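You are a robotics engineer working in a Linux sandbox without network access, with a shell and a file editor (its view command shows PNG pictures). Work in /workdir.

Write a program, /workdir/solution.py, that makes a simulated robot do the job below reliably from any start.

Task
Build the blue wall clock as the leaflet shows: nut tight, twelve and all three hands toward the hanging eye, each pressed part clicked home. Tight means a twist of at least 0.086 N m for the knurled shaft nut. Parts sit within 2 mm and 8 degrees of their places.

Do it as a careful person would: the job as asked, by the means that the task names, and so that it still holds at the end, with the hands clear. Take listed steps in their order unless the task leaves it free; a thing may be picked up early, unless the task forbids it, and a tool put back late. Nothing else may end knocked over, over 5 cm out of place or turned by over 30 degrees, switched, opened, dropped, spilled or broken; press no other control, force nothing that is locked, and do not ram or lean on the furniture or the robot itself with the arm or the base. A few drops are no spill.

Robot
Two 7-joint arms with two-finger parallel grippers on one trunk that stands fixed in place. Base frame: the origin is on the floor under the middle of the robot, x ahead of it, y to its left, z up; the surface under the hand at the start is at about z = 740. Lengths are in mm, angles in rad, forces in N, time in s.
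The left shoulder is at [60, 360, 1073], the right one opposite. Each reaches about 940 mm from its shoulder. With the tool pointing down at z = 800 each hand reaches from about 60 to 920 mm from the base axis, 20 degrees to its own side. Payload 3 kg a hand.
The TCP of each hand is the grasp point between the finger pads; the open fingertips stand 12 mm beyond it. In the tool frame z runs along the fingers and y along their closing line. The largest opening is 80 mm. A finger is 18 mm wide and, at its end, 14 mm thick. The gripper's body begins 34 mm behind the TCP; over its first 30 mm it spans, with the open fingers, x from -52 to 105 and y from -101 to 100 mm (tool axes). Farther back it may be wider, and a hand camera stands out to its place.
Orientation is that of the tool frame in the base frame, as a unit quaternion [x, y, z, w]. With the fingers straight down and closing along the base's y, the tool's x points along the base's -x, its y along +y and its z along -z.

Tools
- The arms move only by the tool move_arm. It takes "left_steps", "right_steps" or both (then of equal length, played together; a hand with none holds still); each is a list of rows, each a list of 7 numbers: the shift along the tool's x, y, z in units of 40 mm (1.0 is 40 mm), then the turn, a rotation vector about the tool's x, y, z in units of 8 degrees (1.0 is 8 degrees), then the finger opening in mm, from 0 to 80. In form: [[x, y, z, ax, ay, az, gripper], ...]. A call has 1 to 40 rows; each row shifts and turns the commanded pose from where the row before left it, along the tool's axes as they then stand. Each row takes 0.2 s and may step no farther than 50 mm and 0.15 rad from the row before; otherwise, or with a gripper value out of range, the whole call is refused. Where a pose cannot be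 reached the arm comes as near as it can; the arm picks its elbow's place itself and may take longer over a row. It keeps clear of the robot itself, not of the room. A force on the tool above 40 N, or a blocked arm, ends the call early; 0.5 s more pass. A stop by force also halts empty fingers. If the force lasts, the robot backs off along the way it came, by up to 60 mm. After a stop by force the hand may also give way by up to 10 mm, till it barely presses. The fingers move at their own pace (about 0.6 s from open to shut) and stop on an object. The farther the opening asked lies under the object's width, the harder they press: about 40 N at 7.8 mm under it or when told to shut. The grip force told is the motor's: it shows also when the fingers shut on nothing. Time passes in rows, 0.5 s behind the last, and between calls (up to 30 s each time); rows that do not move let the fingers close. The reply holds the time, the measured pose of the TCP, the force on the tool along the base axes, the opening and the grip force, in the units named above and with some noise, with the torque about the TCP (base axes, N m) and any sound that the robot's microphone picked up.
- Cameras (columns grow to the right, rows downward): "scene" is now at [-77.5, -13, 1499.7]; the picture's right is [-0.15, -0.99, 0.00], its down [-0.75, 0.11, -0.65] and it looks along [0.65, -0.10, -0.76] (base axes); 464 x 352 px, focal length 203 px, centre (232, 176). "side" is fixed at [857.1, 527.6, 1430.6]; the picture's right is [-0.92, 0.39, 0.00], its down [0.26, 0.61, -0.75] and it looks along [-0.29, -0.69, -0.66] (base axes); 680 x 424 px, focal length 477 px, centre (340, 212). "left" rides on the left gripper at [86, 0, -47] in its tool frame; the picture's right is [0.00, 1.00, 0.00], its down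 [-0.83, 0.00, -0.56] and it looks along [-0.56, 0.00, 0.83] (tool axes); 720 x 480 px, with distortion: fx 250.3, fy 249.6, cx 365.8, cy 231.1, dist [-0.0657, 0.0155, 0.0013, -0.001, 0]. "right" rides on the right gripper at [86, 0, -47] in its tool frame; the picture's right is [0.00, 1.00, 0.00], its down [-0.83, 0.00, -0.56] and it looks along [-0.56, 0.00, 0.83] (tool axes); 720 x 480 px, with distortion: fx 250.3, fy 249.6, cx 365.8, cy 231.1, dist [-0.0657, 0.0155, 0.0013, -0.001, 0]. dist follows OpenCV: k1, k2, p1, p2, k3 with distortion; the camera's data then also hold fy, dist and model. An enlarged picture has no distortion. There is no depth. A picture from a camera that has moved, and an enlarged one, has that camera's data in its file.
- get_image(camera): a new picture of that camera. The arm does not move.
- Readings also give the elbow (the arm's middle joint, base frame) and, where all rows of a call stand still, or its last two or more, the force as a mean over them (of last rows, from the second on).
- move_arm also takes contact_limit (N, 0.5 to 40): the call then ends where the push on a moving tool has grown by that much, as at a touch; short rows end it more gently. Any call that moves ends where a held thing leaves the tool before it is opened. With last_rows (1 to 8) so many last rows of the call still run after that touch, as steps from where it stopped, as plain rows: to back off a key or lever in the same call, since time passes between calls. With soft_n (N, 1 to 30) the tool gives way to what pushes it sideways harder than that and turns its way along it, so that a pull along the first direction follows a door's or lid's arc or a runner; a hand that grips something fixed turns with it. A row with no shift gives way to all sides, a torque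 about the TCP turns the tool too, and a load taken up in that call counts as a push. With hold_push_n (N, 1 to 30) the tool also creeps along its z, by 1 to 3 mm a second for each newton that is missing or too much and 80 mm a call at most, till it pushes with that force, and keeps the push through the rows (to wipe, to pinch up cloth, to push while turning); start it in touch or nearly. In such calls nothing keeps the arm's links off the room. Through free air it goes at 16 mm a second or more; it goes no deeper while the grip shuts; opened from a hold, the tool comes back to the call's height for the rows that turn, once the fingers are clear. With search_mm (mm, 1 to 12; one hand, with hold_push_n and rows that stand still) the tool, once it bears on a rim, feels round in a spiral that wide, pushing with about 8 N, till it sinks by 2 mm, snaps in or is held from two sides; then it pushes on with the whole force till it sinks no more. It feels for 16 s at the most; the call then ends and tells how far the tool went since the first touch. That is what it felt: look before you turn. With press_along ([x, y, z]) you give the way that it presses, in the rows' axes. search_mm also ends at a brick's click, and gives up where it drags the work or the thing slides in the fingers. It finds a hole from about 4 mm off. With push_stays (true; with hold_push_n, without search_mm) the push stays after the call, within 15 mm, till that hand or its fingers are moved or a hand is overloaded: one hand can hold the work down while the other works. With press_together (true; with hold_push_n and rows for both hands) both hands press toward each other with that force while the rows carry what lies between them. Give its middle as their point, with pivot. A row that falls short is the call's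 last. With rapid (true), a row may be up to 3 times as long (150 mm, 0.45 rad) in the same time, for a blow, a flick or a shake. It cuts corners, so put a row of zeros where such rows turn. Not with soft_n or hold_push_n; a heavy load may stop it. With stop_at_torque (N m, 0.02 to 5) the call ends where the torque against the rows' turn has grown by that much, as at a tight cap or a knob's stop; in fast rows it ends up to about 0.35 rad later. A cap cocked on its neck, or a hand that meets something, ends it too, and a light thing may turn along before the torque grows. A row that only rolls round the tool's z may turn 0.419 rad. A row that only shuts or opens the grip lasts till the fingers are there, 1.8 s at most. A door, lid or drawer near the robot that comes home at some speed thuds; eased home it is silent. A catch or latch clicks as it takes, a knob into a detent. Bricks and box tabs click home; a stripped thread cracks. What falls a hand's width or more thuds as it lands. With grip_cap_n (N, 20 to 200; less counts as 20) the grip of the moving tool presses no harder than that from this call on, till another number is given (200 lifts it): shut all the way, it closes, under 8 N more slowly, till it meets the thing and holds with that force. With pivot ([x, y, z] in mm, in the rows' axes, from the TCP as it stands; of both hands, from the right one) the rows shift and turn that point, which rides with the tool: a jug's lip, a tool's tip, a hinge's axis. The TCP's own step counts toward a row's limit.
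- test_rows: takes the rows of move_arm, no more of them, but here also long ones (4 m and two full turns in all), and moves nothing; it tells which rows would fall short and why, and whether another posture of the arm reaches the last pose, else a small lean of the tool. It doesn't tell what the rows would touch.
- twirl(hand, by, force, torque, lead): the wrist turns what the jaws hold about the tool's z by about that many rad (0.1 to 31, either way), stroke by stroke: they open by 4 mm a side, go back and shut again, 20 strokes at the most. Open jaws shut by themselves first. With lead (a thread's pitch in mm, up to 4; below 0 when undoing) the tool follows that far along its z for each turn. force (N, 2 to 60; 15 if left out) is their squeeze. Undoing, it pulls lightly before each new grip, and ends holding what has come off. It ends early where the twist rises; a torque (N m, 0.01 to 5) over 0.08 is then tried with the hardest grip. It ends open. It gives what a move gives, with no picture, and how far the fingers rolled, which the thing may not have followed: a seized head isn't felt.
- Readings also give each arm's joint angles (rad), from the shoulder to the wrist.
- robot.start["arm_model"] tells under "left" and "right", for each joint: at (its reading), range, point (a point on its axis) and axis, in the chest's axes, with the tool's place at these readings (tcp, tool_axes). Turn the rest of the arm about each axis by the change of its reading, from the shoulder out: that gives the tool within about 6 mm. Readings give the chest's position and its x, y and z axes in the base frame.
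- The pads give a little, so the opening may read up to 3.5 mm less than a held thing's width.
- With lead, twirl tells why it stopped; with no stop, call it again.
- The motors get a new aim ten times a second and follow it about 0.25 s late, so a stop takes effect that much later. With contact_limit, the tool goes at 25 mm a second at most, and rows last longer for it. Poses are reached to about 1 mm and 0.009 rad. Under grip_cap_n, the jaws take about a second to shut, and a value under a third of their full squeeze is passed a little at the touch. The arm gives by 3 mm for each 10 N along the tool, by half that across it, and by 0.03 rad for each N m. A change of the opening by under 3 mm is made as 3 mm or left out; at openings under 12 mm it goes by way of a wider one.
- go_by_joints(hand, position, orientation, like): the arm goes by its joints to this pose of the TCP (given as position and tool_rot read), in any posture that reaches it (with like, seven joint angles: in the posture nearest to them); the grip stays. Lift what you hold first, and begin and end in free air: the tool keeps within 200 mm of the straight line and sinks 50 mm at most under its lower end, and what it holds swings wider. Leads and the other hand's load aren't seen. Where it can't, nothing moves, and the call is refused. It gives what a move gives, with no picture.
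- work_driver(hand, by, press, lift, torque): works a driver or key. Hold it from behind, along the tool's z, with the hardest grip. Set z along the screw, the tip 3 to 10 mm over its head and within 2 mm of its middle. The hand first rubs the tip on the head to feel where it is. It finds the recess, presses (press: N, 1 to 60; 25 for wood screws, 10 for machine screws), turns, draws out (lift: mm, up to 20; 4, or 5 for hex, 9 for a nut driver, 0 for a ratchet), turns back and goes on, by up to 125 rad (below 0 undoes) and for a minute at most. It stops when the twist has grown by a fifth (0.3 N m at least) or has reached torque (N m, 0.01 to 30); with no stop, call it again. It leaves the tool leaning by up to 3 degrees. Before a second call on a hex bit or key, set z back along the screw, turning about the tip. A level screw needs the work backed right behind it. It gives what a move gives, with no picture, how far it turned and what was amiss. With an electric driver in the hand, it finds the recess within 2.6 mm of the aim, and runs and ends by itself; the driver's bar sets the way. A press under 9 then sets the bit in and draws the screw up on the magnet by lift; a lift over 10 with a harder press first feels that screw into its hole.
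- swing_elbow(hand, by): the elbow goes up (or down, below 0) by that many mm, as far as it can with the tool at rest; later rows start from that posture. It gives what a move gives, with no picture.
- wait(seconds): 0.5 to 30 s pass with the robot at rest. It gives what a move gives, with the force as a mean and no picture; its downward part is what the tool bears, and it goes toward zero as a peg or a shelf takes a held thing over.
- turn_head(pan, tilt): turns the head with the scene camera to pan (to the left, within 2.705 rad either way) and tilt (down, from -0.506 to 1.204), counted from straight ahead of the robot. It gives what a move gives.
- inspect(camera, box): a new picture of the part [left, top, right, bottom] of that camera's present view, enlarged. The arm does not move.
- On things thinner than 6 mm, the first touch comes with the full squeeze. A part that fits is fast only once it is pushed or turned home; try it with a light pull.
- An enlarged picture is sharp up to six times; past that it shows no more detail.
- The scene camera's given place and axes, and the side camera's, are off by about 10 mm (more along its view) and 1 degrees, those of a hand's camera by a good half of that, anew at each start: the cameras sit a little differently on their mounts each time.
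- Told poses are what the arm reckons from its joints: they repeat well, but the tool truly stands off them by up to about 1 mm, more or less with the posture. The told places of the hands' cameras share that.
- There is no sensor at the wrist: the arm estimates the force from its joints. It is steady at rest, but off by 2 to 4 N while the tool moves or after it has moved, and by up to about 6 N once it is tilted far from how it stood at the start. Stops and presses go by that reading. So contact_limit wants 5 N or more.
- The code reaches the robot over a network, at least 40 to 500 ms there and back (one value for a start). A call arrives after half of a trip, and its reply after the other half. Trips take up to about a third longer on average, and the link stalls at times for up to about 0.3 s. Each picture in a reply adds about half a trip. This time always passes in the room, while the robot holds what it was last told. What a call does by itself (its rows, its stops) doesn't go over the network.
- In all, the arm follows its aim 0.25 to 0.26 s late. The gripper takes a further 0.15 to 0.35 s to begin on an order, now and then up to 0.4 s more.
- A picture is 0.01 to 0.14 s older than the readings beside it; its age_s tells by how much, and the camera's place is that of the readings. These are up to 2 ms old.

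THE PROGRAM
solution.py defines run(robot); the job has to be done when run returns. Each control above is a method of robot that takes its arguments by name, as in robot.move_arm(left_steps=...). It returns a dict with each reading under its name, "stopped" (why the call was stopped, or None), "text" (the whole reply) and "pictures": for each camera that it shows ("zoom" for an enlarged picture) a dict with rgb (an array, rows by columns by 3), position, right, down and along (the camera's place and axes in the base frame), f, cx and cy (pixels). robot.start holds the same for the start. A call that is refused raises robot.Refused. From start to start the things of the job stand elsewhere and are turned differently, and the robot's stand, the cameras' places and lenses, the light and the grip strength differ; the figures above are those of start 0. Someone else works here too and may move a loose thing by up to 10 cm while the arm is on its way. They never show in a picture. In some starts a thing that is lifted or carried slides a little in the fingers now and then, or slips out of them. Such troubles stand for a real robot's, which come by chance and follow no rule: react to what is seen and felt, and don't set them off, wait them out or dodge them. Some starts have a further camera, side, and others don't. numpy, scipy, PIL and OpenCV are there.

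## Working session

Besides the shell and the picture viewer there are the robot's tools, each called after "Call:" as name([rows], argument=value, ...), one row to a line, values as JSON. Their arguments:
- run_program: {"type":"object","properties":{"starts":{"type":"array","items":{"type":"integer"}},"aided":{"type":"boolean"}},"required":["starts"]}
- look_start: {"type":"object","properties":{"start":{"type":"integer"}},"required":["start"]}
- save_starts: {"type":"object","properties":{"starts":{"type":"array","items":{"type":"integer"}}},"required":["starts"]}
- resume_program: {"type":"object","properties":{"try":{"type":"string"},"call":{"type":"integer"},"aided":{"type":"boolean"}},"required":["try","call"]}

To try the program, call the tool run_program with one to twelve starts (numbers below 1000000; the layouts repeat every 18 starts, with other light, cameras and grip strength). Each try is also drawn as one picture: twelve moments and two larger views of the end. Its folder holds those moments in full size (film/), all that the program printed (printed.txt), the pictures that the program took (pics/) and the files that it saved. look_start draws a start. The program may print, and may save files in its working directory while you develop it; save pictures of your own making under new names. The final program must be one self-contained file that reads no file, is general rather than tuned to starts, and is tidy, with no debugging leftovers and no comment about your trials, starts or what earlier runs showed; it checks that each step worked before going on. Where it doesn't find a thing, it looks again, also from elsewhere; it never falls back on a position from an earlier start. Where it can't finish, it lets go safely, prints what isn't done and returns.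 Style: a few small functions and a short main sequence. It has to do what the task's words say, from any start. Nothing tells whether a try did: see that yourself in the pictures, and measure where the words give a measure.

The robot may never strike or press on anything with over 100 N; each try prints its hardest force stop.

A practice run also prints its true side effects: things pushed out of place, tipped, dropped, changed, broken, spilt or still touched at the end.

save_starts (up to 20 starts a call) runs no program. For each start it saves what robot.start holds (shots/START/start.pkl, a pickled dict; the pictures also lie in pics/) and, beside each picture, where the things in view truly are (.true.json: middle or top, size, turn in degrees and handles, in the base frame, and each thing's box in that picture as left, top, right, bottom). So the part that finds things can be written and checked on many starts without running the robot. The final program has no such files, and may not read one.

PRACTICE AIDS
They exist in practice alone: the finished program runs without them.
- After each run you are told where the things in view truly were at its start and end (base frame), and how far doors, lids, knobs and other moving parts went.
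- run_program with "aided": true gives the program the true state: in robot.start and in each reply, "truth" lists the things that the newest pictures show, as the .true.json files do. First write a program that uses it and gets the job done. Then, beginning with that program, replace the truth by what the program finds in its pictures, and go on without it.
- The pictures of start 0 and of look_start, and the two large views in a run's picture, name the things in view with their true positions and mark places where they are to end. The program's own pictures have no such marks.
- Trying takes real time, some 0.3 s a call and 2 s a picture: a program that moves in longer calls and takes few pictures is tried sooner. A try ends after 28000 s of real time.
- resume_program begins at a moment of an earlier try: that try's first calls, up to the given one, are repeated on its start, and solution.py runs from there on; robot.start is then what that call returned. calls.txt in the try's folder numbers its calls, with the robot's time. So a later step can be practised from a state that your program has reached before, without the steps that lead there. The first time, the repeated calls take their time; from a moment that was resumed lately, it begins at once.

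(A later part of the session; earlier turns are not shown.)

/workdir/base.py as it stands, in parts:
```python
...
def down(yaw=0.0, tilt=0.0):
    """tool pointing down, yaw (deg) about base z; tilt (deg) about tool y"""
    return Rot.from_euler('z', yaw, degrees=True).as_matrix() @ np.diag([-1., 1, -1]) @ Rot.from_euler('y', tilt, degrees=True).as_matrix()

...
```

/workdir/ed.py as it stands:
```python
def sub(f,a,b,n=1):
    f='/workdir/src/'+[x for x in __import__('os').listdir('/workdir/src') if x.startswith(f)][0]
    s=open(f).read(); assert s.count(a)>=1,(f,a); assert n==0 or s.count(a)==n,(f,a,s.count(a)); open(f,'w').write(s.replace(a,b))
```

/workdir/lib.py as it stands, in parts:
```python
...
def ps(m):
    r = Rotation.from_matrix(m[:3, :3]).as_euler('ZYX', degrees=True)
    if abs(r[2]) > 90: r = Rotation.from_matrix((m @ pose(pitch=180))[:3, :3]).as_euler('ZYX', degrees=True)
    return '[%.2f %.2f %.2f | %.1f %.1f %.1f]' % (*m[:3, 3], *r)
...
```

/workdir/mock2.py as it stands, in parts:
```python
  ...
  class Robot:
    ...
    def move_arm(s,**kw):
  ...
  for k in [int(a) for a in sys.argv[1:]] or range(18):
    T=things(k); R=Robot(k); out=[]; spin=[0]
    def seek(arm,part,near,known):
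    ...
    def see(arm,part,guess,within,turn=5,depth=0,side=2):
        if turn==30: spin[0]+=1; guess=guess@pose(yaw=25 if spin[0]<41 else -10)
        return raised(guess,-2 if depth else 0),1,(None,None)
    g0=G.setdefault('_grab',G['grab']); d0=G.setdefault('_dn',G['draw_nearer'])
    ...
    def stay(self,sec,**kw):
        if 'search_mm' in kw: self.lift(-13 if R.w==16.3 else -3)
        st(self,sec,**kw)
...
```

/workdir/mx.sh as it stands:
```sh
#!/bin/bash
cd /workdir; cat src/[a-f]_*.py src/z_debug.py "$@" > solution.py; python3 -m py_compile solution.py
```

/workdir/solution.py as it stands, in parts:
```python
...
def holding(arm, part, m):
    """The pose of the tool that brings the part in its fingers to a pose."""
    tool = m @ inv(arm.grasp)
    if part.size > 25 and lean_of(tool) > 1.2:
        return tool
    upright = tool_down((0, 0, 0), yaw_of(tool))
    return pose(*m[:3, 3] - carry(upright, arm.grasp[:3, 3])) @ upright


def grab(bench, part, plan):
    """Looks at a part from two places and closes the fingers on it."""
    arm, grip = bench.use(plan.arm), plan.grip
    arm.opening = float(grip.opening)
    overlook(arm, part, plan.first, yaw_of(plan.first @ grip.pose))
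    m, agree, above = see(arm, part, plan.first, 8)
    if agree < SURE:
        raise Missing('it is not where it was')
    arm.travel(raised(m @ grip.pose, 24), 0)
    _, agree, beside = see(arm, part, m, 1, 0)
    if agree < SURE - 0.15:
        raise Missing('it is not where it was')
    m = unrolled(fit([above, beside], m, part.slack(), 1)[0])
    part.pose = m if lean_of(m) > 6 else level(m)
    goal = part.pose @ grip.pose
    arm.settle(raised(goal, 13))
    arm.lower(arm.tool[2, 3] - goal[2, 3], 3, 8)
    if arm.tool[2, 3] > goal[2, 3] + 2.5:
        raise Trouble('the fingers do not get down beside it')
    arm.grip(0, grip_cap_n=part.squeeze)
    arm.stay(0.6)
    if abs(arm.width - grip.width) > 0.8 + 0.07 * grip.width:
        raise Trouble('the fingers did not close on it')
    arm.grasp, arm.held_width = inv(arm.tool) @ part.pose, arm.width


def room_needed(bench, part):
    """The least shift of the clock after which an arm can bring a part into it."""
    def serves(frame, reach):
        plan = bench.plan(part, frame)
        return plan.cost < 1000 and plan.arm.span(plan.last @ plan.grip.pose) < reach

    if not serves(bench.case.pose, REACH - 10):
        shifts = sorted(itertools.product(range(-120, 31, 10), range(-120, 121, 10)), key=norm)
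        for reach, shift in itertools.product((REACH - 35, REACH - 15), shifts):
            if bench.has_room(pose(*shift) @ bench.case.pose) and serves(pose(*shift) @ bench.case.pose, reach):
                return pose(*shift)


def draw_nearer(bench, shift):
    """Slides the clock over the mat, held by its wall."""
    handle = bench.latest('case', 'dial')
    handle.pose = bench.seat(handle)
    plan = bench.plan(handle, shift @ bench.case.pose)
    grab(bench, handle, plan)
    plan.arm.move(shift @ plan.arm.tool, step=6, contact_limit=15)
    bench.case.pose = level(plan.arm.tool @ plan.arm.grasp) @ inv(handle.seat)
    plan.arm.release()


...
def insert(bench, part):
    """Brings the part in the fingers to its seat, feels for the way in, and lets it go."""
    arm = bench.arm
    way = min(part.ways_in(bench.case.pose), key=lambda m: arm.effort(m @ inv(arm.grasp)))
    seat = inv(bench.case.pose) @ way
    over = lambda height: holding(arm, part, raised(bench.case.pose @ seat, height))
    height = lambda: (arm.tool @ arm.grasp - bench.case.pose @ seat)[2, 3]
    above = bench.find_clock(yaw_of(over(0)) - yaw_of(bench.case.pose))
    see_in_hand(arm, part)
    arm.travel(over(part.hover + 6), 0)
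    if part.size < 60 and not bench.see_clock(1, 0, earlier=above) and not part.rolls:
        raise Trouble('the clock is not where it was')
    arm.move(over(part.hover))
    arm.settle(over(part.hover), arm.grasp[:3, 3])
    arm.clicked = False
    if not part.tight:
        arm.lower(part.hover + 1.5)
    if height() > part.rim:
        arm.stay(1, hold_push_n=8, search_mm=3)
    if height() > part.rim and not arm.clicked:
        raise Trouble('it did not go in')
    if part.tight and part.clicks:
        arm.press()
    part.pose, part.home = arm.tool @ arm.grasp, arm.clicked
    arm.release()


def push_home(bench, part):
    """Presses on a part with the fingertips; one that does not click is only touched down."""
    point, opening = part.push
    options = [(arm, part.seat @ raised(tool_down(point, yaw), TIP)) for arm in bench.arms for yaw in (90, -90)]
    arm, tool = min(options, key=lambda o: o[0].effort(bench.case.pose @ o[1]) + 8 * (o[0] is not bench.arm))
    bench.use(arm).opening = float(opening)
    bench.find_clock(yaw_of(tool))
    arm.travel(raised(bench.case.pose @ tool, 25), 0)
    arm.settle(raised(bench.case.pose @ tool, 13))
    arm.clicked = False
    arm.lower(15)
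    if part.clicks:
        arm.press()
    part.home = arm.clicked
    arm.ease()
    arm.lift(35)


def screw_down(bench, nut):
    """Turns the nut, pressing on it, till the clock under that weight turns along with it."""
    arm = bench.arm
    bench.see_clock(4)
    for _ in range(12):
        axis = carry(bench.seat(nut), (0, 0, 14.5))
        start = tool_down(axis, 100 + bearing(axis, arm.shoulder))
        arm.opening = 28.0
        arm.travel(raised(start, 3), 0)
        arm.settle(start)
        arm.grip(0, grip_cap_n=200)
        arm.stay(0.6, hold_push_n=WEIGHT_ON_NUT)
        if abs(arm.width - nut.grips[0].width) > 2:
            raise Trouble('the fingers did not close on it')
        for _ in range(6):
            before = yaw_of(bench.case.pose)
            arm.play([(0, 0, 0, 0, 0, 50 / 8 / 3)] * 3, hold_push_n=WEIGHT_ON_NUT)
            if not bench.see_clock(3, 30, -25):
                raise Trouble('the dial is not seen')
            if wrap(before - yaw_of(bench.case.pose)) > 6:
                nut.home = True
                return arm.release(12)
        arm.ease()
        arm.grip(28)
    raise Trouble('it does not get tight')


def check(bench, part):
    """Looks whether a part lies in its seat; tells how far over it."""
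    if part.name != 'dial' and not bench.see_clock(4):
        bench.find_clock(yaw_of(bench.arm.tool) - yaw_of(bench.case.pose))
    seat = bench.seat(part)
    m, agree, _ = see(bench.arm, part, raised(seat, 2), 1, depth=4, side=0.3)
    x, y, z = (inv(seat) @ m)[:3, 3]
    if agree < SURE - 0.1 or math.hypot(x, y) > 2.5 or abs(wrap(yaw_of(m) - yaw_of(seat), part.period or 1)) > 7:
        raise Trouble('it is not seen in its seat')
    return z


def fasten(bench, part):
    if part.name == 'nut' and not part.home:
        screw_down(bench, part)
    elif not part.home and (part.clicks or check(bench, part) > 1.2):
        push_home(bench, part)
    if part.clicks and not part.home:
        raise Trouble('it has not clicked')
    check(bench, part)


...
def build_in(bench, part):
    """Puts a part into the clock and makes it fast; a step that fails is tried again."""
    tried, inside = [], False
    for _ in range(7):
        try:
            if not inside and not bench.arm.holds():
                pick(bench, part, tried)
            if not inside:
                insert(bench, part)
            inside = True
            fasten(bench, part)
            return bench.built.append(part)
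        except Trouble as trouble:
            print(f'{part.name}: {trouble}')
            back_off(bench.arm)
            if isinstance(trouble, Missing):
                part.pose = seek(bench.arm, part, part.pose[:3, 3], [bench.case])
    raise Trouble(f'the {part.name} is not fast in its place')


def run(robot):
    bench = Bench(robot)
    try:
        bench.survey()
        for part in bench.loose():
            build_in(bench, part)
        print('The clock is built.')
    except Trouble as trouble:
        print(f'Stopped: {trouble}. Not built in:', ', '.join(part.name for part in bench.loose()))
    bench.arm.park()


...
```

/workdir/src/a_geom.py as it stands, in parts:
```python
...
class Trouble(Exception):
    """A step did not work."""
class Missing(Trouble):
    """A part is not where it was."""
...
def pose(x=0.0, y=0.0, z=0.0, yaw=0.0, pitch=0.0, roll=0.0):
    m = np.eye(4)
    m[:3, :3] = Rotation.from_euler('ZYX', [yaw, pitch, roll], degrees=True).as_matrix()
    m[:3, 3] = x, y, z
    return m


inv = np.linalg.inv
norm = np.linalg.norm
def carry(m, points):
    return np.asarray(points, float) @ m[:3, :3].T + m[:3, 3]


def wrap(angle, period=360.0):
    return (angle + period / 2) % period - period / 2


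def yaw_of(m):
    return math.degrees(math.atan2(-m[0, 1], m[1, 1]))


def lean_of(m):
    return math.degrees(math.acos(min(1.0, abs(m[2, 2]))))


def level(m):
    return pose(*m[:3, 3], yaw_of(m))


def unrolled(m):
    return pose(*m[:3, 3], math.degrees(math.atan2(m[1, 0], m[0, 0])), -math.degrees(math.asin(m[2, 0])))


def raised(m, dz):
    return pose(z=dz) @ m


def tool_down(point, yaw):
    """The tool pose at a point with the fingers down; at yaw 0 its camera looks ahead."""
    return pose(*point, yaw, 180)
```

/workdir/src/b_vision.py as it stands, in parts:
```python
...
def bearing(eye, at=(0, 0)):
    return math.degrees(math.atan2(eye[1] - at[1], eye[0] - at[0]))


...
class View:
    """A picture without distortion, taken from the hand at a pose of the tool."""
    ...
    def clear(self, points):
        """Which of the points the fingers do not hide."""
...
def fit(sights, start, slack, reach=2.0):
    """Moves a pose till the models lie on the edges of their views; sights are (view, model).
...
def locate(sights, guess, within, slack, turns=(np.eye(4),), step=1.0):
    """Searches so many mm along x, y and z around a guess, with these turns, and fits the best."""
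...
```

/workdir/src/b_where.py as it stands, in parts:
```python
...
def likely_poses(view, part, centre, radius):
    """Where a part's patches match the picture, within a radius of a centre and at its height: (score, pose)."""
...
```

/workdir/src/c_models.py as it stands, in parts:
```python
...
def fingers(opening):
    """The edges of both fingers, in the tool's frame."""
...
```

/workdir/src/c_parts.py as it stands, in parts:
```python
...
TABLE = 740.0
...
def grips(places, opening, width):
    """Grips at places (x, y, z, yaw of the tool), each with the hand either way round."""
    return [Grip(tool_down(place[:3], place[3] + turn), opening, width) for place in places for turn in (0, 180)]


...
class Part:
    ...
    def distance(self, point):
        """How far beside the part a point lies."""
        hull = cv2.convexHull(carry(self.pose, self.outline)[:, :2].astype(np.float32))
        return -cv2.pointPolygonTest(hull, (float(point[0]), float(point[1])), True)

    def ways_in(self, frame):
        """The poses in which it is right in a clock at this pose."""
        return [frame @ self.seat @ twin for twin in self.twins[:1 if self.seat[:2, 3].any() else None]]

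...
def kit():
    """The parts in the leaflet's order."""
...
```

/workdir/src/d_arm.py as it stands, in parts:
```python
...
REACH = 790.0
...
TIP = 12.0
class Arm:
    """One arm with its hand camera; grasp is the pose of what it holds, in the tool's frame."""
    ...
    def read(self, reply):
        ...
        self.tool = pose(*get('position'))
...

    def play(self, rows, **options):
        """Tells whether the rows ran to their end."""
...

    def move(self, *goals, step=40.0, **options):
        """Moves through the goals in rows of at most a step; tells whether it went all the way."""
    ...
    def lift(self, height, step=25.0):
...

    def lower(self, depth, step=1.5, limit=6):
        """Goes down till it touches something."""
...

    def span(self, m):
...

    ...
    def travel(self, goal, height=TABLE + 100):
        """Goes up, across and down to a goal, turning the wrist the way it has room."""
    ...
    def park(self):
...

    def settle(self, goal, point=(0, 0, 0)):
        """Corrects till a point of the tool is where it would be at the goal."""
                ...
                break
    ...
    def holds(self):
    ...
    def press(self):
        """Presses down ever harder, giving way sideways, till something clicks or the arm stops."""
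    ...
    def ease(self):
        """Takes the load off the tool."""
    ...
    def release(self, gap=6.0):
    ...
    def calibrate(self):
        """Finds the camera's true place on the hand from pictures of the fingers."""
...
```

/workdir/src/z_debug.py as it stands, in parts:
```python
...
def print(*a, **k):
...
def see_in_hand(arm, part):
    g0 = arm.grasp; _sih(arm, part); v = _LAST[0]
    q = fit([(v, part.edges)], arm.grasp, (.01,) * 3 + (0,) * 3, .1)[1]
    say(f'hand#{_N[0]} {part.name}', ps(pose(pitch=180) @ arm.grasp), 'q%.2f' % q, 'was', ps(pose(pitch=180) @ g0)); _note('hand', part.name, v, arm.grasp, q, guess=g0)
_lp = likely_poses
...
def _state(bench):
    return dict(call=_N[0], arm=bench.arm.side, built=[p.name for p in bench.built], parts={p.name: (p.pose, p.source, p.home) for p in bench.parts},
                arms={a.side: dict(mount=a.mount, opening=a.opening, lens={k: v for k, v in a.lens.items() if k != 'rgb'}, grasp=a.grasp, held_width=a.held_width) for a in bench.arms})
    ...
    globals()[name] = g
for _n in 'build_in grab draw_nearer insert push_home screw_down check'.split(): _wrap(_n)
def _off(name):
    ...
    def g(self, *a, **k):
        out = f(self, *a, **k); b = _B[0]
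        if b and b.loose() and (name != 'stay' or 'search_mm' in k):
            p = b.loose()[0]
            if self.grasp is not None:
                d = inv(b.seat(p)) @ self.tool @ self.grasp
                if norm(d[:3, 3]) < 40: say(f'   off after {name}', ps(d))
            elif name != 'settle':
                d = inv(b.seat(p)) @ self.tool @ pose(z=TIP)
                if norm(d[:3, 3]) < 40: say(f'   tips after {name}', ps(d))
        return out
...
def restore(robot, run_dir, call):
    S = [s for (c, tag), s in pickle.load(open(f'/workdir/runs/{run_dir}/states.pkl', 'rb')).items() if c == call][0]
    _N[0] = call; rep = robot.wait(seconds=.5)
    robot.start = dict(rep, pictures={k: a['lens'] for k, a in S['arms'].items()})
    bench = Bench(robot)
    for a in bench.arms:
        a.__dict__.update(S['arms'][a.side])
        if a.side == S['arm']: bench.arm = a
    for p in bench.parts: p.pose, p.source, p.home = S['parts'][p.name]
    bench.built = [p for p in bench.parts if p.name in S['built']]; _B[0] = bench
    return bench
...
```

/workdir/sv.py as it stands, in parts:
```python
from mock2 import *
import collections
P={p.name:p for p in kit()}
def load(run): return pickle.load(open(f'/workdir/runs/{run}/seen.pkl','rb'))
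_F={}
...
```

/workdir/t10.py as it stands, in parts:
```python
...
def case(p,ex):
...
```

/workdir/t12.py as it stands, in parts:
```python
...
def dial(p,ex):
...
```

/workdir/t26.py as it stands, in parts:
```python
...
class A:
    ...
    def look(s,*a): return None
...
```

```bash
cd /workdir; python3 - <<'E'
from ed import sub
sub('a_','''class Missing(Trouble):
    """A part is not where it was."""
''','''class Missing(Trouble):
    """A part is not where it was."""


class Stuck(Exception):
    """The job cannot go on."""
''')
sub('c_p','''    rolls: bool = False     # it may lie aslant
    pose: np.ndarray = None
    source: np.ndarray = None
    home: bool = False
''','''    rolls: bool = False
    doubt: float = 0.0      # it may lie so much higher or lower than thought, and then also aslant
    pose: np.ndarray = None
    source: np.ndarray = None
    inside: bool = False
    home: bool = False
''')
sub('c_p','''    def slack(self, side=2.0, depth=1.5):
        return side, side, depth, 5 * self.rolls, 5 * self.rolls, 2 if self.period else 0
''','''    def slack(self, side=2.0):
        """How far a fit may move it: along x, y and z, and about these."""
        spread, tilt = self.doubt / 5, 5 * bool(self.doubt)
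        return side + spread, side + spread, 1.5 + spread, tilt, tilt, 2 if self.period else 0
''')
sub('c_p',"margin=30, rolls=True)","margin=30, rolls=True,\n             doubt=6)")
sub('d_','''        return not self.read(self.robot.move_arm(**{f'{self.side}_steps': rows}, **options))['stopped']
''','''        reply = self.read(self.robot.move_arm(**{f'{self.side}_steps': rows}, **options))
        if self.grasp is not None and not self.holds():
            raise Missing('it has left the fingers')
        return not reply['stopped']
''')
sub('d_',"abs(self.width - self.held_width) < min(1.5, 0.6 * self.held_width)","0.4 * self.held_width < self.width < self.held_width + 2.5")
sub('d_','''        self.ease()
        self.grip(self.width + gap)
        self.grasp = None
''','''        self.grasp = None
        self.ease()
        self.grip(self.width + gap)
''')
E
cat > src/e_bench.py <<'E'


# ---------------------------------------------------------------- looking

SURE = 0.45
SURVEY = 'case', 'dial', 'battery', 'rubber', 'brass', 'nut', 'movement', 'long', 'sweep', 'short', 'stud', 'bezel'
LOOKOUTS = (0, 0), (-130, 0), (0, 220), (0, -220), (100, 0)


def around(limit, pitch):
    return np.arange(-round(limit / pitch), round(limit / pitch) + 1) * pitch


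def see(arm, part, guess, within, turn=5.0, depth=0.0, side=2.0):
    """Looks for a part so many mm and degrees around a guess: its pose, how sure that is, and the sight."""
    view = arm.view(arm.look(carry(guess, part.outline), within + 5))
    step = 2.0 if part.size > 25 and within > 4 else 1.0
    ray = carry(inv(guess), view.eye)
    nearer = around(part.doubt * (within > 4) / abs(ray[2]), step / part.size)
    slants = around(30 * (part.rolls and within > 4), 10)
    turns = [pose(*share * ray, yaw, slant) for yaw in around(min(turn, part.period / 2), math.degrees(2 * step / part.size))
             for slant in slants for share in nearer]
    m, agree = locate([(view, part.edges)], guess, (within, within, depth), part.slack(side), turns, step)
    return unrolled(m) if part.rolls else m, agree, (view, part.edges)


def see_in_hand(arm, part):
    """Finds anew how a part lies in the fingers."""
    view = View(arm.look(carry(arm.tool @ arm.grasp, part.outline), 8), np.eye(4), arm.mount, arm.width)
    slack = 1.5 if part.size > 25 else 0.1, 2, 1.5, part.size / 25, part.size / 25, 2 if part.period else 0
    grasp, agree = fit([(view, part.edges)], arm.grasp, slack, 1.5)
    if agree < SURE + 0.2:
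        swings = [inv(arm.grasp) @ pose(pitch=angle) @ arm.grasp for angle in around(15, 3)]
        slid, better = locate([(view, part.edges)], arm.grasp, (4, 1, 5), slack, swings)
        if better > max(SURE, agree) + 0.15:
            grasp, agree = slid, better
    if agree > SURE - 0.1:
        arm.grasp = grasp


def overlook(arm, part, m, yaw):
    """Brings the camera over a part at a pose, the tool at this yaw."""
    points = carry(m, part.outline)
    centre = (points.min(0) + points.max(0)) / 2
    radius = norm(points - centre, axis=1).max()
    arm.travel(arm.near(raised(tool_down(centre, yaw), 55 + 0.75 * radius) @ pose(x=0.3 * radius - 62)))


def seek(arm, part, near, known):
    """Looks for a part from one lookout after another, first near a point; not on the known parts."""
    for offset in LOOKOUTS:
        centre = near + (*offset, 0)
        arm.travel(arm.near(tool_down((*centre[:2], TABLE + 270), 0) @ pose(pitch=15), 640))
        for radius in (130, 330):
            view = arm.view(arm.look([centre], radius))
            found = [(score / (1 + (norm(m[:3, 3] - near) / 400) ** 2), m)
                     for score, m in likely_poses(view, part, centre, radius)
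                     if all(other.distance(m[:2, 3]) > 6 for other in known)]
            for _, guess in sorted(found, key=lambda pair: -pair[0])[:3]:
                m, agree, _ = see(arm, part, guess, 14 if part.size > 60 else 6, 12 if len(part.patches) > 1 else 180)
                if agree > SURE + 0.15:
                    return m
    raise Stuck(f'the {part.name} is not to be seen')


# ---------------------------------------------------------------- the bench

Plan = collections.namedtuple('Plan', 'cost arm grip first last')


class Bench:
    """The arms, the parts, and the clock as far as it is built."""

    def __init__(self, robot):
        self.arms = [Arm(robot, 'left'), Arm(robot, 'right')]
        self.arm = self.arms[0]
        self.parts = kit()
        self.case, self.movement, _, _, self.dial = self.parts[:5]
        self.case.inside = True
        self.built = [self.case]

    def use(self, arm):
        """One arm works at a time; the other waits aside."""
        if arm is not self.arm:
            self.arm.park()
        self.arm = arm
        return arm

    def loose(self):
        return [part for part in self.parts if not part.inside]

    def mark(self):
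        """The part that the clock is found by."""
        return self.dial if self.dial.inside else self.movement if self.movement.home else self.case

    def seat(self, part):
        return self.case.pose @ part.seat

    def survey(self):
        for arm in self.arms[::-1]:
            if not any(arm.calibrate() for _ in range(3)):
                raise Stuck(f'the {arm.side} camera does not show its fingers')
        self.arms[1].park()
        near, known = (620, 60), []
        for part in sorted(self.parts, key=lambda part: SURVEY.index(part.name.split()[0])):
            part.pose = part.source = seek(self.arm, part, np.r_[near, TABLE + part.rest], known)
            near = part.pose[:2, 3]
            known.append(part)

    def find_again(self, part):
        """Seeks a part that has been moved or has fallen, be it into the clock."""
        for other in self.built[1:]:
            other.pose = self.seat(other)
        part.doubt = 22
        alike = [other for other in self.built if other.edges is part.edges or 'hand' in other.name]
        part.pose = seek(self.arm, part, np.r_[part.pose[:2, 3], TABLE + 20], alike)

    def see_clock(self, within, turn=5.0, turned=0.0, earlier=None):
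        """Finds the clock anew from where the camera is, with the help of an earlier sight; returns its own."""
        mark = self.mark()
        m, agree, sight = see(self.arm, mark, self.seat(mark) @ pose(yaw=turned), within, turn)
        if agree > SURE - 0.1:
            self.case.pose = (fit([earlier, sight], m, mark.slack(), 1)[0] if earlier else m) @ inv(mark.seat)
            return sight

    def find_clock(self, yaw):
        """Looks down on the clock, the tool at this yaw to it, and seeks it if it has been moved."""
        mark = self.mark()
        for _ in range(3):
            overlook(self.arm, mark, self.seat(mark), yaw_of(self.case.pose) + yaw)
            sight = self.see_clock(8)
            if sight:
                return sight
            self.case.pose = seek(self.arm, mark, self.seat(mark)[:3, 3], []) @ inv(mark.seat)
        raise Stuck('the clock is not to be seen')

    def crowded(self, part, tool, opening):
        """Whether the fingers would come down on another part."""
        tips = carry(tool, list(itertools.product((-7, 7), np.outer((-1, 1), opening / 2 + np.array([2, 12])).flat, [TIP])))
        others = [other for other in self.loose() + [self.case] * (not part.inside) if other is not part]
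        return any(other.distance(tip) < 6 for other in others if norm((other.pose - tool)[:2, 3]) < 150 for tip in tips)

    def plan(self, part, frame, tried=()):
        """The easiest way to take a part to its seat in a clock at this pose."""
        options = []
        for arm, grip in itertools.product(self.arms, part.grips):
            effort = lambda m: arm.effort(m @ grip.pose)
            first = min((part.pose @ twin for twin in part.twins), key=effort)
            last = min(part.ways_in(frame), key=effort)
            cost = effort(first) + effort(last) + grip.opening + 8 * (arm is not self.arm)
            cost += 300 * self.crowded(part, first @ grip.pose, grip.opening)
            cost += sum(60 * (grip.opening == other.opening) + 60 * np.allclose(grip.pose[:3, 3], other.pose[:3, 3])
                        for other in tried)
            options.append(Plan(cost, arm, grip, first, last))
        return min(options, key=lambda option: option.cost)

    def has_room(self, frame):
        """Whether the clock could stand at this pose, clear of loose parts and of the boards and stands."""
        points = carry(frame, self.case.outline)[:, :2]
        things = [(part.pose, part.margin) for part in self.loose()]
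        things += [(part.source, part.margin) for part in self.built[1:] if part.rest > 12]
        return all(norm(points - m[:2, 3], axis=1).min() > margin + 8 for m, margin in things)
E
cat > src/f_steps.py <<'E'


# ---------------------------------------------------------------- the steps

WEIGHT_ON_NUT = 9


def holding(arm, part, m):
    """The pose of the tool that brings the part in its fingers to a pose."""
    tool = m @ inv(arm.grasp)
    if part.size > 25 and lean_of(tool) > 1.2:
        return tool
    upright = tool_down((0, 0, 0), yaw_of(tool))
    return pose(*m[:3, 3] - carry(upright, arm.grasp[:3, 3])) @ upright


def sight_up(arm, part, plan):
    """Looks at a part from above and from where the fingers are about to take it."""
    straight = lambda m: m if lean_of(m) > 6 else level(m)
    overlook(arm, part, plan.first, yaw_of(plan.first @ plan.grip.pose))
    m, agree, above = see(arm, part, plan.first, 8)
    if agree > SURE:
        arm.travel(raised(straight(m) @ plan.grip.pose, 24), 0)
        _, agree, beside = see(arm, part, m, 1, 0)
        if agree > SURE - 0.15:
            m = fit([above, beside], m, part.slack(), 1)[0]
            return straight(unrolled(m) if part.rolls else m)
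    raise Missing('it is not where it was')


def grab(bench, part, plan):
    arm, grip = bench.use(plan.arm), plan.grip
    arm.opening = float(grip.opening)
    part.pose = sight_up(arm, part, plan)
    goal = part.pose @ grip.pose
    arm.settle(raised(goal, 13))
    arm.lower(arm.tool[2, 3] - goal[2, 3], 3, 8)
    if arm.tool[2, 3] > goal[2, 3] + 2.5:
        raise Trouble('the fingers do not get down beside it')
    arm.grip(0, grip_cap_n=part.squeeze)
    arm.stay(0.6)
    if abs(arm.width - grip.width) > 0.8 + 0.07 * grip.width:
        raise Trouble('the fingers did not close on it')
    arm.grasp, arm.held_width = inv(arm.tool) @ part.pose, arm.width


def room_needed(bench, part):
    """The least shift of the clock after which an arm can bring a part into it."""
    def serves(frame, reach):
        plan = bench.plan(part, frame)
        return plan.cost < 1000 and plan.arm.span(plan.last @ plan.grip.pose) < reach

    if not serves(bench.case.pose, REACH - 10):
        shifts = sorted(itertools.product(range(-120, 31, 10), range(-120, 121, 10)), key=norm)
        for reach, shift in itertools.product((REACH - 35, REACH - 15), shifts):
            if bench.has_room(pose(*shift) @ bench.case.pose) and serves(pose(*shift) @ bench.case.pose, reach):
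                return pose(*shift)


def draw_nearer(bench, shift):
    """Slides the clock over the mat, held by its wall."""
    bench.find_clock(-yaw_of(bench.case.pose))
    handle = bench.dial if bench.dial.inside else bench.case
    handle.pose = bench.seat(handle)
    plan = bench.plan(handle, shift @ bench.case.pose)
    grab(bench, handle, plan)
    plan.arm.move(shift @ plan.arm.tool, step=6, contact_limit=15)
    bench.case.pose = level(plan.arm.tool @ plan.arm.grasp) @ inv(handle.seat)
    plan.arm.release()


def pick(bench, part, tried):
    shift = room_needed(bench, part)
    if shift is not None:
        draw_nearer(bench, shift)
    plan = bench.plan(part, bench.case.pose, tried)
    tried.append(plan.grip)
    grab(bench, part, plan)
    tried.clear()
    part.source, part.doubt = part.pose, 0
    see_in_hand(plan.arm, part)
    plan.arm.lift(9, step=3)
    plan.arm.lift(35)


def put_back(arm, part):
    arm.travel(raised(part.source @ inv(arm.grasp), 15))
    arm.lower(16)
    part.pose = part.source
    arm.release()


def insert(bench, part):
    """Brings the part in the fingers to its seat, feels for the way in, and lets it go."""
    arm = bench.arm
    way = min(part.ways_in(bench.case.pose), key=lambda m: arm.effort(m @ inv(arm.grasp)))
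    seat = inv(bench.case.pose) @ way
    over = lambda height: holding(arm, part, raised(bench.case.pose @ seat, height))
    height = lambda: (arm.tool @ arm.grasp - bench.case.pose @ seat)[2, 3]
    above = bench.find_clock(yaw_of(over(0)) - yaw_of(bench.case.pose))
    see_in_hand(arm, part)
    arm.travel(over(part.hover + 6), 0)
    if part.size < 60 and not bench.see_clock(1, 0, earlier=above) and not part.rolls:
        raise Trouble('the clock is not where it was')
    see_in_hand(arm, part)
    arm.move(over(part.hover))
    arm.settle(over(part.hover), arm.grasp[:3, 3])
    arm.clicked = False
    if not part.tight:
        arm.lower(part.hover + 1.5)
    if height() > part.rim:
        arm.stay(1, hold_push_n=8, search_mm=3)
    if height() > part.rim and not arm.clicked:
        raise Trouble('it did not go in')
    if part.tight and part.clicks:
        arm.press()
    part.pose = arm.tool @ arm.grasp
    arm.release()
    part.inside, part.home = True, arm.clicked


def push_home(bench, part):
    """Presses on a part with the fingertips; one that does not click is only touched down."""
    point, opening = part.push
    options = [(arm, part.seat @ raised(tool_down(point, yaw), TIP)) for arm in bench.arms for yaw in (90, -90)]
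    arm, tool = min(options, key=lambda o: o[0].effort(bench.case.pose @ o[1]) + 8 * (o[0] is not bench.arm))
    bench.use(arm).opening = float(opening)
    bench.find_clock(yaw_of(tool))
    arm.travel(raised(bench.case.pose @ tool, 25), 0)
    arm.settle(raised(bench.case.pose @ tool, 13))
    arm.clicked = False
    arm.lower(15)
    if part.clicks:
        arm.press()
    arm.ease()
    arm.lift(35)
    part.home = arm.clicked


def screw_down(bench, nut):
    """Turns the nut, pressing on it, till the clock under that weight turns along with it."""
    arm = bench.arm
    for _ in range(12):
        axis = carry(bench.seat(nut), (0, 0, 14.5))
        start = tool_down(axis, 100 + bearing(axis, arm.shoulder))
        arm.opening = 28.0
        arm.travel(raised(start, 3), 0)
        arm.settle(start)
        arm.grip(0, grip_cap_n=200)
        arm.stay(0.6, hold_push_n=WEIGHT_ON_NUT)
        if abs(arm.width - nut.grips[0].width) > 2:
            raise Trouble('the fingers did not close on it')
        for _ in range(6):
            before = yaw_of(bench.case.pose)
            arm.play([(0, 0, 0, 0, 0, 50 / 8 / 3)] * 3, hold_push_n=WEIGHT_ON_NUT)
            if not bench.see_clock(3, 30, -25):
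                raise Trouble('the dial is not seen')
            if wrap(before - yaw_of(bench.case.pose)) > 6:
                nut.home = True
                return arm.release(12)
        arm.ease()
        arm.grip(28)
    raise Trouble('it does not get tight')


def check(bench, part):
    """Looks whether a part lies in its seat; tells how far over it."""
    if not bench.see_clock(4):
        bench.find_clock(yaw_of(bench.arm.tool) - yaw_of(bench.case.pose))
    seat = bench.seat(part)
    m, agree, _ = see(bench.arm, part, raised(seat, part.rim / 2), 1, depth=2 + part.rim / 2, side=0.3)
    x, y, z = (inv(seat) @ m)[:3, 3]
    if agree < SURE - 0.1 or math.hypot(x, y) > 2.5 or abs(wrap(yaw_of(m) - yaw_of(seat), part.period or 1)) > 7:
        raise (Trouble if part.home else Missing)('it is not seen in its seat')
    return z


def fasten(bench, part):
    """Makes a part fast that has been put into its place."""
    proud = check(bench, part) > 1.2
    if part.name == 'nut' and not part.home:
        screw_down(bench, part)
    elif not part.home and (part.clicks or proud):
        push_home(bench, part)
        if part.clicks and not part.home:
            raise Trouble('it has not clicked')
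        check(bench, part)


def recover(bench, part, troubles):
    """Gets clear after a step has failed, and finds out where the part is."""
    arm = bench.arm
    arm.read(arm.robot.wait(seconds=0.6))
    if arm.holds():
        arm.ease()
        arm.lift(30)
        if len(troubles) % 3 == 0:
            put_back(arm, part)
        return
    slipped = arm.grasp is not None
    if slipped:
        part.pose = arm.tool @ arm.grasp
    arm.release()
    if isinstance(troubles[-1], Missing):
        part.inside = slipped and norm((part.pose - bench.seat(part))[:2, 3]) < 3 and part is not bench.dial
        if not part.inside:
            bench.find_again(part)


def build_in(bench, part):
    """Puts a part into the clock and makes it fast; a step that fails is tried again."""
    tried, troubles = [], []
    while len(troubles) < 8:
        try:
            if troubles:
                recover(bench, part, troubles)
            if not part.inside and not bench.arm.holds():
                pick(bench, part, tried)
            if not part.inside:
                insert(bench, part)
            fasten(bench, part)
            return bench.built.append(part)
        except Trouble as trouble:
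            print(f'{part.name}: {trouble}')
            troubles.append(trouble)
    raise Stuck(f'the {part.name} is not fast in its place')


def withdraw(bench):
    """Lays down what is still in the fingers and takes the hand away."""
    with contextlib.suppress(Trouble):
        if bench.arm.holds():
            bench.arm.lift(30)
            put_back(bench.arm, bench.loose()[0])
    with contextlib.suppress(Trouble):
        bench.arm.release()
        bench.arm.park()


def run(robot):
    bench = Bench(robot)
    try:
        bench.survey()
        for part in bench.loose():
            build_in(bench, part)
        print('The clock is built.')
    except (Trouble, Stuck, robot.Refused) as reason:
        print(f'Stopped: {reason}. Not done:', ', '.join(part.name for part in bench.parts if part not in bench.built))
    withdraw(bench)
E
python3 - <<'E'
from ed import sub
sub('a_',"import collections\n","import collections\nimport contextlib\n")
sub('z_',"(p.pose, p.source, p.home) for p","(p.pose, p.source, p.home, p.inside, p.doubt) for p")
sub('z_',"p.pose, p.source, p.home = S","p.pose, p.source, p.home, p.inside, p.doubt = S")
sub('z_',"if b and b.loose() and (name","if b and len(b.built) < 15 and (name")
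sub('z_',"p = b.loose()[0]","p = b.parts[len(b.built)]")
sub('z_',"'q%.2f' % q, 'was', ps(pose(pitch=180) @ g0))","'q%.2f' % q, 'was', ps(pose(pitch=180) @ g0), 'free', fit([(v, part.edges)], arm.grasp, (3, 3, 3, 0, 0, 0), 1)[0][:3, 3])")
sub('z_',"screw_down check'","screw_down fasten check'")
s=open('mock2.py').read()
s=s.replace("        if turn==30: spin","        assert not(part.name in('case','movement') and BB[0].dial.inside),part.name\n        if turn==30: spin")
s=s.replace("return raised(guess,-2 if depth else 0),1","return raised(guess,2-depth if depth else 0),1")
s=s.replace("    T=things(k); R=Robot(k)","    BB=[None]; bi=G.setdefault('_bi',Bench.__init__); Bench.__init__=lambda s,r:(BB.__setitem__(0,s),bi(s,r))[1]\n    T=things(k); R=Robot(k)")
open('mock2.py','w').write(s)
E
grep -c "Part(" src/c_parts.py; python3 -c "
from lib import *
print(len(kit()))"; timeout 500 python3 mock2.py 0 3 10 11 2>&1 | tail -8; python3 t26.py | awk '{print $2,$3,$5,$(NF-2),$NF}' | tr '\n' ';'
```

```text
12
15
The clock is built.
0 413s 267 calls span 775 cpu 0 movR92 batR59 rubR81 diaL57 braR88 nutR78 DRAG[-40, -20] diaR51 stuR63 stuR51 stuR52 stuR61 shoR53 lonR53 sweR53 bezR61
The clock is built.
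3 386s 253 calls span 703 cpu 0 movL55 batL51 rubL50 diaL38 braL51 nutL50 stuL51 stuL52 stuL50 stuL53 shoR56 lonR47 sweR48 bezR55
The clock is built.
10 423s 277 calls span 775 cpu 1 DRAG[-40, 30] casL60 movL73 batL63 rubL68 diaL53 braL67 nutL66 DRAG[-40, 10] diaL48 stuL67 stuL56 stuL53 stuL57 shoL60 lonL86 sweR94 bezR61
The clock is built.
11 417s 277 calls span 775 cpu 0 movL67 batL67 rubL69 diaL50 braL69 nutL68 DRAG[-40, 10] diaL48 stuL67 stuL56 stuL53 stuL57 shoL61 lonL91 DRAG[-20, -20] diaL43 sweR75 bezR61
36 40 0.85>0.98 748.7 0.1];37 40 0.92>1.00 753.4 18.7];42 39 0.85>0.81 749.3 1.6];43 42 0.63>0.73 753.3 4.1];44 41 0.65>0.84 746.5 0.9];46 41 0.86>0.99 755.1 0.7];51 40 0.87>0.98 748.9 1.6];53 40 0.85>0.78 747.3 10.4];12 32 0.86>0.94 756.4 0.6];12 117 0.88>0.99 756.6 0.8];14 29 0.56>0.62 748.3 0.4];14 115 0.42>0.51 748. 1.6];14 121 0.92>0.95 744.8 1.5];14 123 0.69>0.98 747.8 0.5];15 30 0.82>0.90 746.6 1.3];15 153 0.82>0.95 746.4 0.3];3 30 0.24>0.22 750.5 2.6];3 31 0.45>0.36 749.9 31.4];3 32 0.52>0.52 750. 31.2];3 35 0.86>0.96 748.1 0.8];3 118 0.85>0.97 0.2 ];4 31 0.56>0.83 749.3 0.5];4 119 0.90>0.99 747.7 0.1];4 130 0.88>0.99 748.1 0.7];4 140 0.86>0.97 747.1 1.5];9 30 0.12>0.19 750.9 30.4];9 31 0.10>0.12 751.1 30.2];9 32 0.13>0.14 750.8 27.9];9 36 0.65>0.83 746.8 0.9];9 160 0.73>0.80 743.9 3.6];9 169 0.62>0.96 746.8 1.8];9 179 0.87>0.99 747.7 0.5];
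```

```bash
cd /workdir; python3 - <<'E'
from ed import sub
sub('f_',"    tried.clear()\n","")
E
./mx.sh y2.py
```

```text
(no output)
```

Call:
run_program(starts=[12,0,2,5,14])

```text
start 12: the program ran to its end; ended at 940 s after 699 calls; force stops 9, the hardest at 47 N; side effects: none; picture: runs/018_start12/film.png
truly, at the start (base frame, mm): wooden clock case middle [607.0, 100.0, 751.0], turned -76.0 degrees; rubber shaft washer middle [418.0, 298.0, 760.0], turned -88.0 degrees; blue dial pan middle [610.0, 314.0, 760.0], turned -72.0 degrees; brass shaft washer middle [421.0, 243.0, 760.0], turned -88.0 degrees; quartz clock movement middle [412.0, 58.0, 759.0], turned -92.0 degrees; clock battery middle [374.0, 274.0, 756.0], turned 109.0 degrees; knurled shaft nut middle [423.0, 189.0, 762.0], turned -88.0 degrees; hour stud middle [392.0, -21.0, 761.0], turned -90.0 degrees; hour stud middle [348.0, -21.0, 761.0], turned -90.0 degrees; hour stud middle [392.0, -65.0, 761.0], turned -90.0 degrees; hour stud middle [348.0, -65.0, 761.0], turned -90.0 degrees; short clock hand middle [362.0, -118.0, 760.0], turned -90.0 degrees; long clock hand middle [371.0, -173.0, 760.0], turned -90.0 degrees; sweep hand middle [367.0, -228.0, 761.0], turned -90.0 degrees; glazed clock bezel middle [522.0, -114.0, 747.0], turned -94.0 degrees; dial rest middle [610.0, 314.0, 746.0], turned -72.0 degrees
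truly, at the end (base frame, mm): wooden clock case middle [607.0, 90.0, 751.0], turned -115.0 degrees; rubber shaft washer middle [594.0, 96.0, 764.0], turned -142.0 degrees; blue dial pan middle [594.0, 96.0, 773.0], turned -115.0 degrees; brass shaft washer middle [594.0, 96.0, 767.0], turned -144.0 degrees; quartz clock movement middle [599.0, 94.0, 765.0], turned -115.0 degrees; clock battery middle [577.0, 104.0, 755.0], turned -116.0 degrees; knurled shaft nut middle [594.0, 96.0, 771.0], turned 161.0 degrees; hour stud middle [392.0, -21.0, 761.0], turned -90.0 degrees; hour stud middle [348.0, -21.0, 761.0], turned -90.0 degrees; hour stud middle [391.0, -65.0, 761.0], turned -90.0 degrees; hour stud middle [640.0, 75.0, 767.0], turned -58.0 degrees; short clock hand middle [362.0, -118.0, 760.0], turned -90.0 degrees; long clock hand middle [370.0, -173.0, 760.0], turned -90.0 degrees; sweep hand middle [367.0, -228.0, 761.0], turned -90.0 degrees; glazed clock bezel middle [522.0, -114.0, 747.0], turned -94.0 degrees; knurled pillar nut middle [535.0, -523.0, 827.0], turned -90.0 degrees
stud at 12: it has not clicked
stud at 12: it has not clicked
stud at 12: it has not clicked
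stud at 12: it has not clicked
stud at 12: it has not clicked
stud at 12: it has not clicked
stud at 12: it has not clicked
stud at 12: it has not clicked
Stopped: the stud at 12 is not fast in its place. Not done: stud at 12, stud at 3, stud at 6, stud at 9, short hand, long hand, sweep hand, bezel

start 0: the program ran to its end; ended at 476 s after 340 calls; force stops 0; side effects: none; picture: runs/018_start0/film.png
truly, at the start (base frame, mm): wooden clock case middle [750.0, -16.0, 751.0], turned -106.0 degrees; rubber shaft washer middle [560.0, 171.0, 760.0], turned -90.0 degrees; blue dial pan middle [715.0, 158.0, 760.0], turned -83.0 degrees; brass shaft washer middle [561.0, 116.0, 760.0], turned -90.0 degrees; quartz clock movement middle [579.0, -30.0, 759.0], turned 17.0 degrees; clock battery middle [458.0, 83.0, 747.0], turned -90.0 degrees; knurled shaft nut middle [561.0, 61.0, 762.0], turned -90.0 degrees; hour stud middle [554.0, -120.0, 761.0], turned -79.0 degrees; hour stud middle [510.0, -129.0, 761.0], turned -79.0 degrees; hour stud middle [562.0, -164.0, 761.0], turned -79.0 degrees; hour stud middle [519.0, -172.0, 761.0], turned -79.0 degrees; short clock hand middle [544.0, -221.0, 760.0], turned -79.0 degrees; long clock hand middle [563.0, -274.0, 760.0], turned -79.0 degrees; sweep hand middle [571.0, -328.0, 761.0], turned -79.0 degrees; glazed clock bezel middle [724.0, -310.0, 747.0], turned -89.0 degrees; washer board middle [560.0, 161.0, 750.0], turned -90.0 degrees
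truly, at the end (base frame, mm): wooden clock case middle [749.0, -17.0, 751.0], turned -106.0 degrees; rubber shaft washer middle [736.0, -13.0, 763.0], turned -105.0 degrees; blue dial pan middle [736.0, -13.0, 772.0], turned -106.0 degrees; brass shaft washer middle [553.0, 145.0, 750.0], turned 134.0 degrees; quartz clock movement middle [741.0, -15.0, 764.0], turned -106.0 degrees; clock battery middle [718.0, -8.0, 754.0], turned -106.0 degrees; knurled shaft nut middle [562.0, 60.0, 762.0], turned -89.0 degrees; hour stud middle [554.0, -120.0, 761.0], turned -79.0 degrees; hour stud middle [510.0, -129.0, 761.0], turned -79.0 degrees; hour stud middle [562.0, -164.0, 761.0], turned -79.0 degrees; hour stud middle [519.0, -172.0, 761.0], turned -79.0 degrees; short clock hand middle [544.0, -221.0, 760.0], turned -79.0 degrees; long clock hand middle [563.0, -274.0, 760.0], turned -79.0 degrees; sweep hand middle [571.0, -328.0, 761.0], turned -79.0 degrees; glazed clock bezel middle [724.0, -310.0, 747.0], turned -89.0 degrees; damaged dark wheel middle [620.0, -520.0, 787.0], turned -90.0 degrees
brass washer: it has left the fingers
brass washer: it is not where it was
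brass washer: the fingers do not get down beside it
brass washer: the fingers do not get down beside it
brass washer: the fingers do not get down beside it
brass washer: the fingers do not get down beside it
brass washer: the fingers do not get down beside it
brass washer: it has left the fingers
Stopped: the brass washer is not fast in its place. Not done: brass washer, nut, stud at 12, stud at 3, stud at 6, stud at 9, short hand, long hand, sweep hand, bezel

start 2: the program ran to its end; ended at 806 s after 618 calls; force stops 2, the hardest at 44 N; side effects: none; picture: runs/018_start2/film.png
truly, at the start (base frame, mm): wooden clock case middle [674.0, 212.0, 751.0], turned 85.0 degrees; rubber shaft washer middle [480.0, 388.0, 760.0], turned -97.0 degrees; blue dial pan middle [717.0, 404.0, 760.0], turned -78.0 degrees; brass shaft washer middle [473.0, 333.0, 760.0], turned -97.0 degrees; quartz clock movement middle [482.0, 185.0, 759.0], turned 7.0 degrees; clock battery middle [567.0, 469.0, 747.0], turned 160.0 degrees; knurled shaft nut middle [466.0, 279.0, 762.0], turned -97.0 degrees; hour stud middle [507.0, 83.0, 761.0], turned -86.0 degrees; hour stud middle [463.0, 79.0, 761.0], turned -86.0 degrees; hour stud middle [511.0, 39.0, 761.0], turned -86.0 degrees; hour stud middle [467.0, 35.0, 761.0], turned -86.0 degrees; short clock hand middle [486.0, -16.0, 760.0], turned -86.0 degrees; long clock hand middle [499.0, -71.0, 760.0], turned -86.0 degrees; sweep hand middle [500.0, -126.0, 761.0], turned -86.0 degrees; glazed clock bezel middle [678.0, -28.0, 747.0], turned 81.0 degrees; hands board middle [494.0, -31.0, 750.0], turned -86.0 degrees
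truly, at the end (base frame, mm): wooden clock case middle [675.0, 229.0, 751.0], turned 62.0 degrees; rubber shaft washer middle [687.0, 223.0, 764.0], turned -143.0 degrees; blue dial pan middle [688.0, 223.0, 773.0], turned 62.0 degrees; brass shaft washer middle [688.0, 223.0, 767.0], turned -141.0 degrees; quartz clock movement middle [683.0, 225.0, 765.0], turned 63.0 degrees; clock battery middle [704.0, 214.0, 755.0], turned 63.0 degrees; knurled shaft nut middle [687.0, 223.0, 771.0], turned 160.0 degrees; hour stud middle [507.0, 83.0, 761.0], turned -86.0 degrees; hour stud middle [463.0, 79.0, 761.0], turned -86.0 degrees; hour stud middle [511.0, 39.0, 761.0], turned -86.0 degrees; hour stud middle [642.0, 247.0, 767.0], turned -64.0 degrees; short clock hand middle [486.0, -16.0, 760.0], turned -86.0 degrees; long clock hand middle [499.0, -71.0, 760.0], turned -86.0 degrees; sweep hand middle [500.0, -126.0, 761.0], turned -86.0 degrees; glazed clock bezel middle [678.0, -28.0, 747.0], turned 81.0 degrees; train bridge middle [635.0, -510.0, 818.0], turned -90.0 degrees
battery: the fingers do not get down beside it
battery: the fingers do not get down beside it
stud at 12: it is not seen in its seat
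stud at 12: it is not where it was
stud at 12: it is not where it was
stud at 12: it is not where it was
stud at 12: it is not where it was
stud at 12: it is not where it was
stud at 12: it is not where it was
stud at 12: it is not where it was
Stopped: the stud at 12 is not fast in its place. Not done: stud at 12, stud at 3, stud at 6, stud at 9, short hand, long hand, sweep hand, bezel

start 5: the program ran to its end; ended at 362 s after 284 calls; force stops 0; side effects: none; picture: runs/018_start5/film.png
truly, at the start (base frame, mm): wooden clock case middle [729.0, 135.0, 751.0], turned -90.0 degrees; rubber shaft washer middle [548.0, 343.0, 760.0], turned -87.0 degrees; blue dial pan middle [725.0, 360.0, 760.0], turned -76.0 degrees; brass shaft washer middle [551.0, 288.0, 760.0], turned -87.0 degrees; quartz clock movement middle [585.0, 115.0, 759.0], turned -34.0 degrees; clock battery middle [588.0, 513.0, 747.0], turned 81.0 degrees; knurled shaft nut middle [553.0, 233.0, 762.0], turned -87.0 degrees; hour stud middle [540.0, 11.0, 761.0], turned -89.0 degrees; hour stud middle [496.0, 9.0, 761.0], turned -89.0 degrees; hour stud middle [542.0, -33.0, 761.0], turned -89.0 degrees; hour stud middle [498.0, -35.0, 761.0], turned -89.0 degrees; short clock hand middle [514.0, -87.0, 760.0], turned -89.0 degrees; long clock hand middle [524.0, -142.0, 760.0], turned -89.0 degrees; sweep hand middle [522.0, -197.0, 761.0], turned -89.0 degrees; glazed clock bezel middle [774.0, -80.0, 747.0], turned -174.0 degrees; washer board middle [549.0, 333.0, 750.0], turned -87.0 degrees
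truly, at the end (base frame, mm): wooden clock case middle [728.0, 136.0, 751.0], turned -90.0 degrees; rubber shaft washer middle [758.0, 99.0, 764.0], turned 59.0 degrees; blue dial pan middle [725.0, 360.0, 760.0], turned -76.0 degrees; brass shaft washer middle [551.0, 288.0, 760.0], turned -87.0 degrees; quartz clock movement middle [720.0, 136.0, 764.0], turned -90.0 degrees; clock battery middle [696.0, 136.0, 754.0], turned -91.0 degrees; knurled shaft nut middle [553.0, 233.0, 762.0], turned -87.0 degrees; hour stud middle [540.0, 11.0, 761.0], turned -89.0 degrees; hour stud middle [496.0, 9.0, 761.0], turned -89.0 degrees; hour stud middle [542.0, -33.0, 761.0], turned -89.0 degrees; hour stud middle [498.0, -35.0, 761.0], turned -89.0 degrees; short clock hand middle [514.0, -87.0, 760.0], turned -89.0 degrees; long clock hand middle [524.0, -142.0, 760.0], turned -89.0 degrees; sweep hand middle [522.0, -197.0, 761.0], turned -89.0 degrees; glazed clock bezel middle [774.0, -80.0, 747.0], turned -174.0 degrees; knurled pillar nut middle [685.0, -473.0, 827.0], turned -90.0 degrees
battery: it is not where it was
rubber washer: it has left the fingers
rubber washer: the fingers did not close on it
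rubber washer: the fingers did not close on it
rubber washer: the fingers do not get down beside it
rubber washer: the fingers did not close on it
rubber washer: the fingers do not get down beside it
rubber washer: the fingers did not close on it
rubber washer: the fingers do not get down beside it
Stopped: the rubber washer is not fast in its place. Not done: rubber washer, dial, brass washer, nut, stud at 12, stud at 3, stud at 6, stud at 9, short hand, long hand, sweep hand, bezel

start 14: the program ran to its end; ended at 250 s after 255 calls; force stops 0; side effects: none; picture: runs/018_start14/film.png
truly, at the start (base frame, mm): wooden clock case middle [726.0, 147.0, 751.0], turned -80.0 degrees; rubber shaft washer middle [538.0, 376.0, 760.0], turned -83.0 degrees; blue dial pan middle [719.0, 362.0, 760.0], turned -82.0 degrees; brass shaft washer middle [545.0, 322.0, 760.0], turned -83.0 degrees; quartz clock movement middle [568.0, 159.0, 759.0], turned 147.0 degrees; clock battery middle [604.0, 460.0, 747.0], turned -176.0 degrees; knurled shaft nut middle [552.0, 267.0, 762.0], turned -83.0 degrees; hour stud middle [561.0, 25.0, 761.0], turned -95.0 degrees; hour stud middle [518.0, 29.0, 761.0], turned -95.0 degrees; hour stud middle [558.0, -19.0, 761.0], turned -95.0 degrees; hour stud middle [514.0, -15.0, 761.0], turned -95.0 degrees; short clock hand middle [524.0, -69.0, 760.0], turned -95.0 degrees; long clock hand middle [529.0, -125.0, 760.0], turned -95.0 degrees; sweep hand middle [521.0, -179.0, 761.0], turned -95.0 degrees; glazed clock bezel middle [763.0, -111.0, 747.0], turned 162.0 degrees; hands board middle [530.0, -85.0, 750.0], turned -95.0 degrees
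truly, at the end (base frame, mm): wooden clock case middle [726.0, 148.0, 751.0], turned -80.0 degrees; rubber shaft washer middle [596.0, 322.0, 749.0], turned -83.0 degrees; blue dial pan middle [719.0, 362.0, 760.0], turned -82.0 degrees; brass shaft washer middle [545.0, 321.0, 760.0], turned -83.0 degrees; quartz clock movement middle [717.0, 146.0, 764.0], turned -80.0 degrees; clock battery middle [694.0, 142.0, 754.0], turned -79.0 degrees; knurled shaft nut middle [552.0, 267.0, 762.0], turned -83.0 degrees; hour stud middle [561.0, 25.0, 761.0], turned -95.0 degrees; hour stud middle [518.0, 29.0, 761.0], turned -95.0 degrees; hour stud middle [558.0, -19.0, 761.0], turned -95.0 degrees; hour stud middle [514.0, -15.0, 761.0], turned -95.0 degrees; short clock hand middle [524.0, -69.0, 760.0], turned -95.0 degrees; long clock hand middle [529.0, -125.0, 760.0], turned -95.0 degrees; sweep hand middle [521.0, -179.0, 761.0], turned -95.0 degrees; glazed clock bezel middle [763.0, -111.0, 747.0], turned 162.0 degrees; knurled pillar nut middle [685.0, -473.0, 827.0], turned -90.0 degrees
battery: it is not where it was
battery: the fingers do not get down beside it
battery: the fingers do not get down beside it
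battery: the fingers do not get down beside it
battery: the fingers do not get down beside it
rubber washer: it has left the fingers
Stopped: the rubber washer is not to be seen. Not done: rubber washer, dial, brass washer, nut, stud at 12, stud at 3, stud at 6, stud at 9, short hand, long hand, sweep hand, bezel
```

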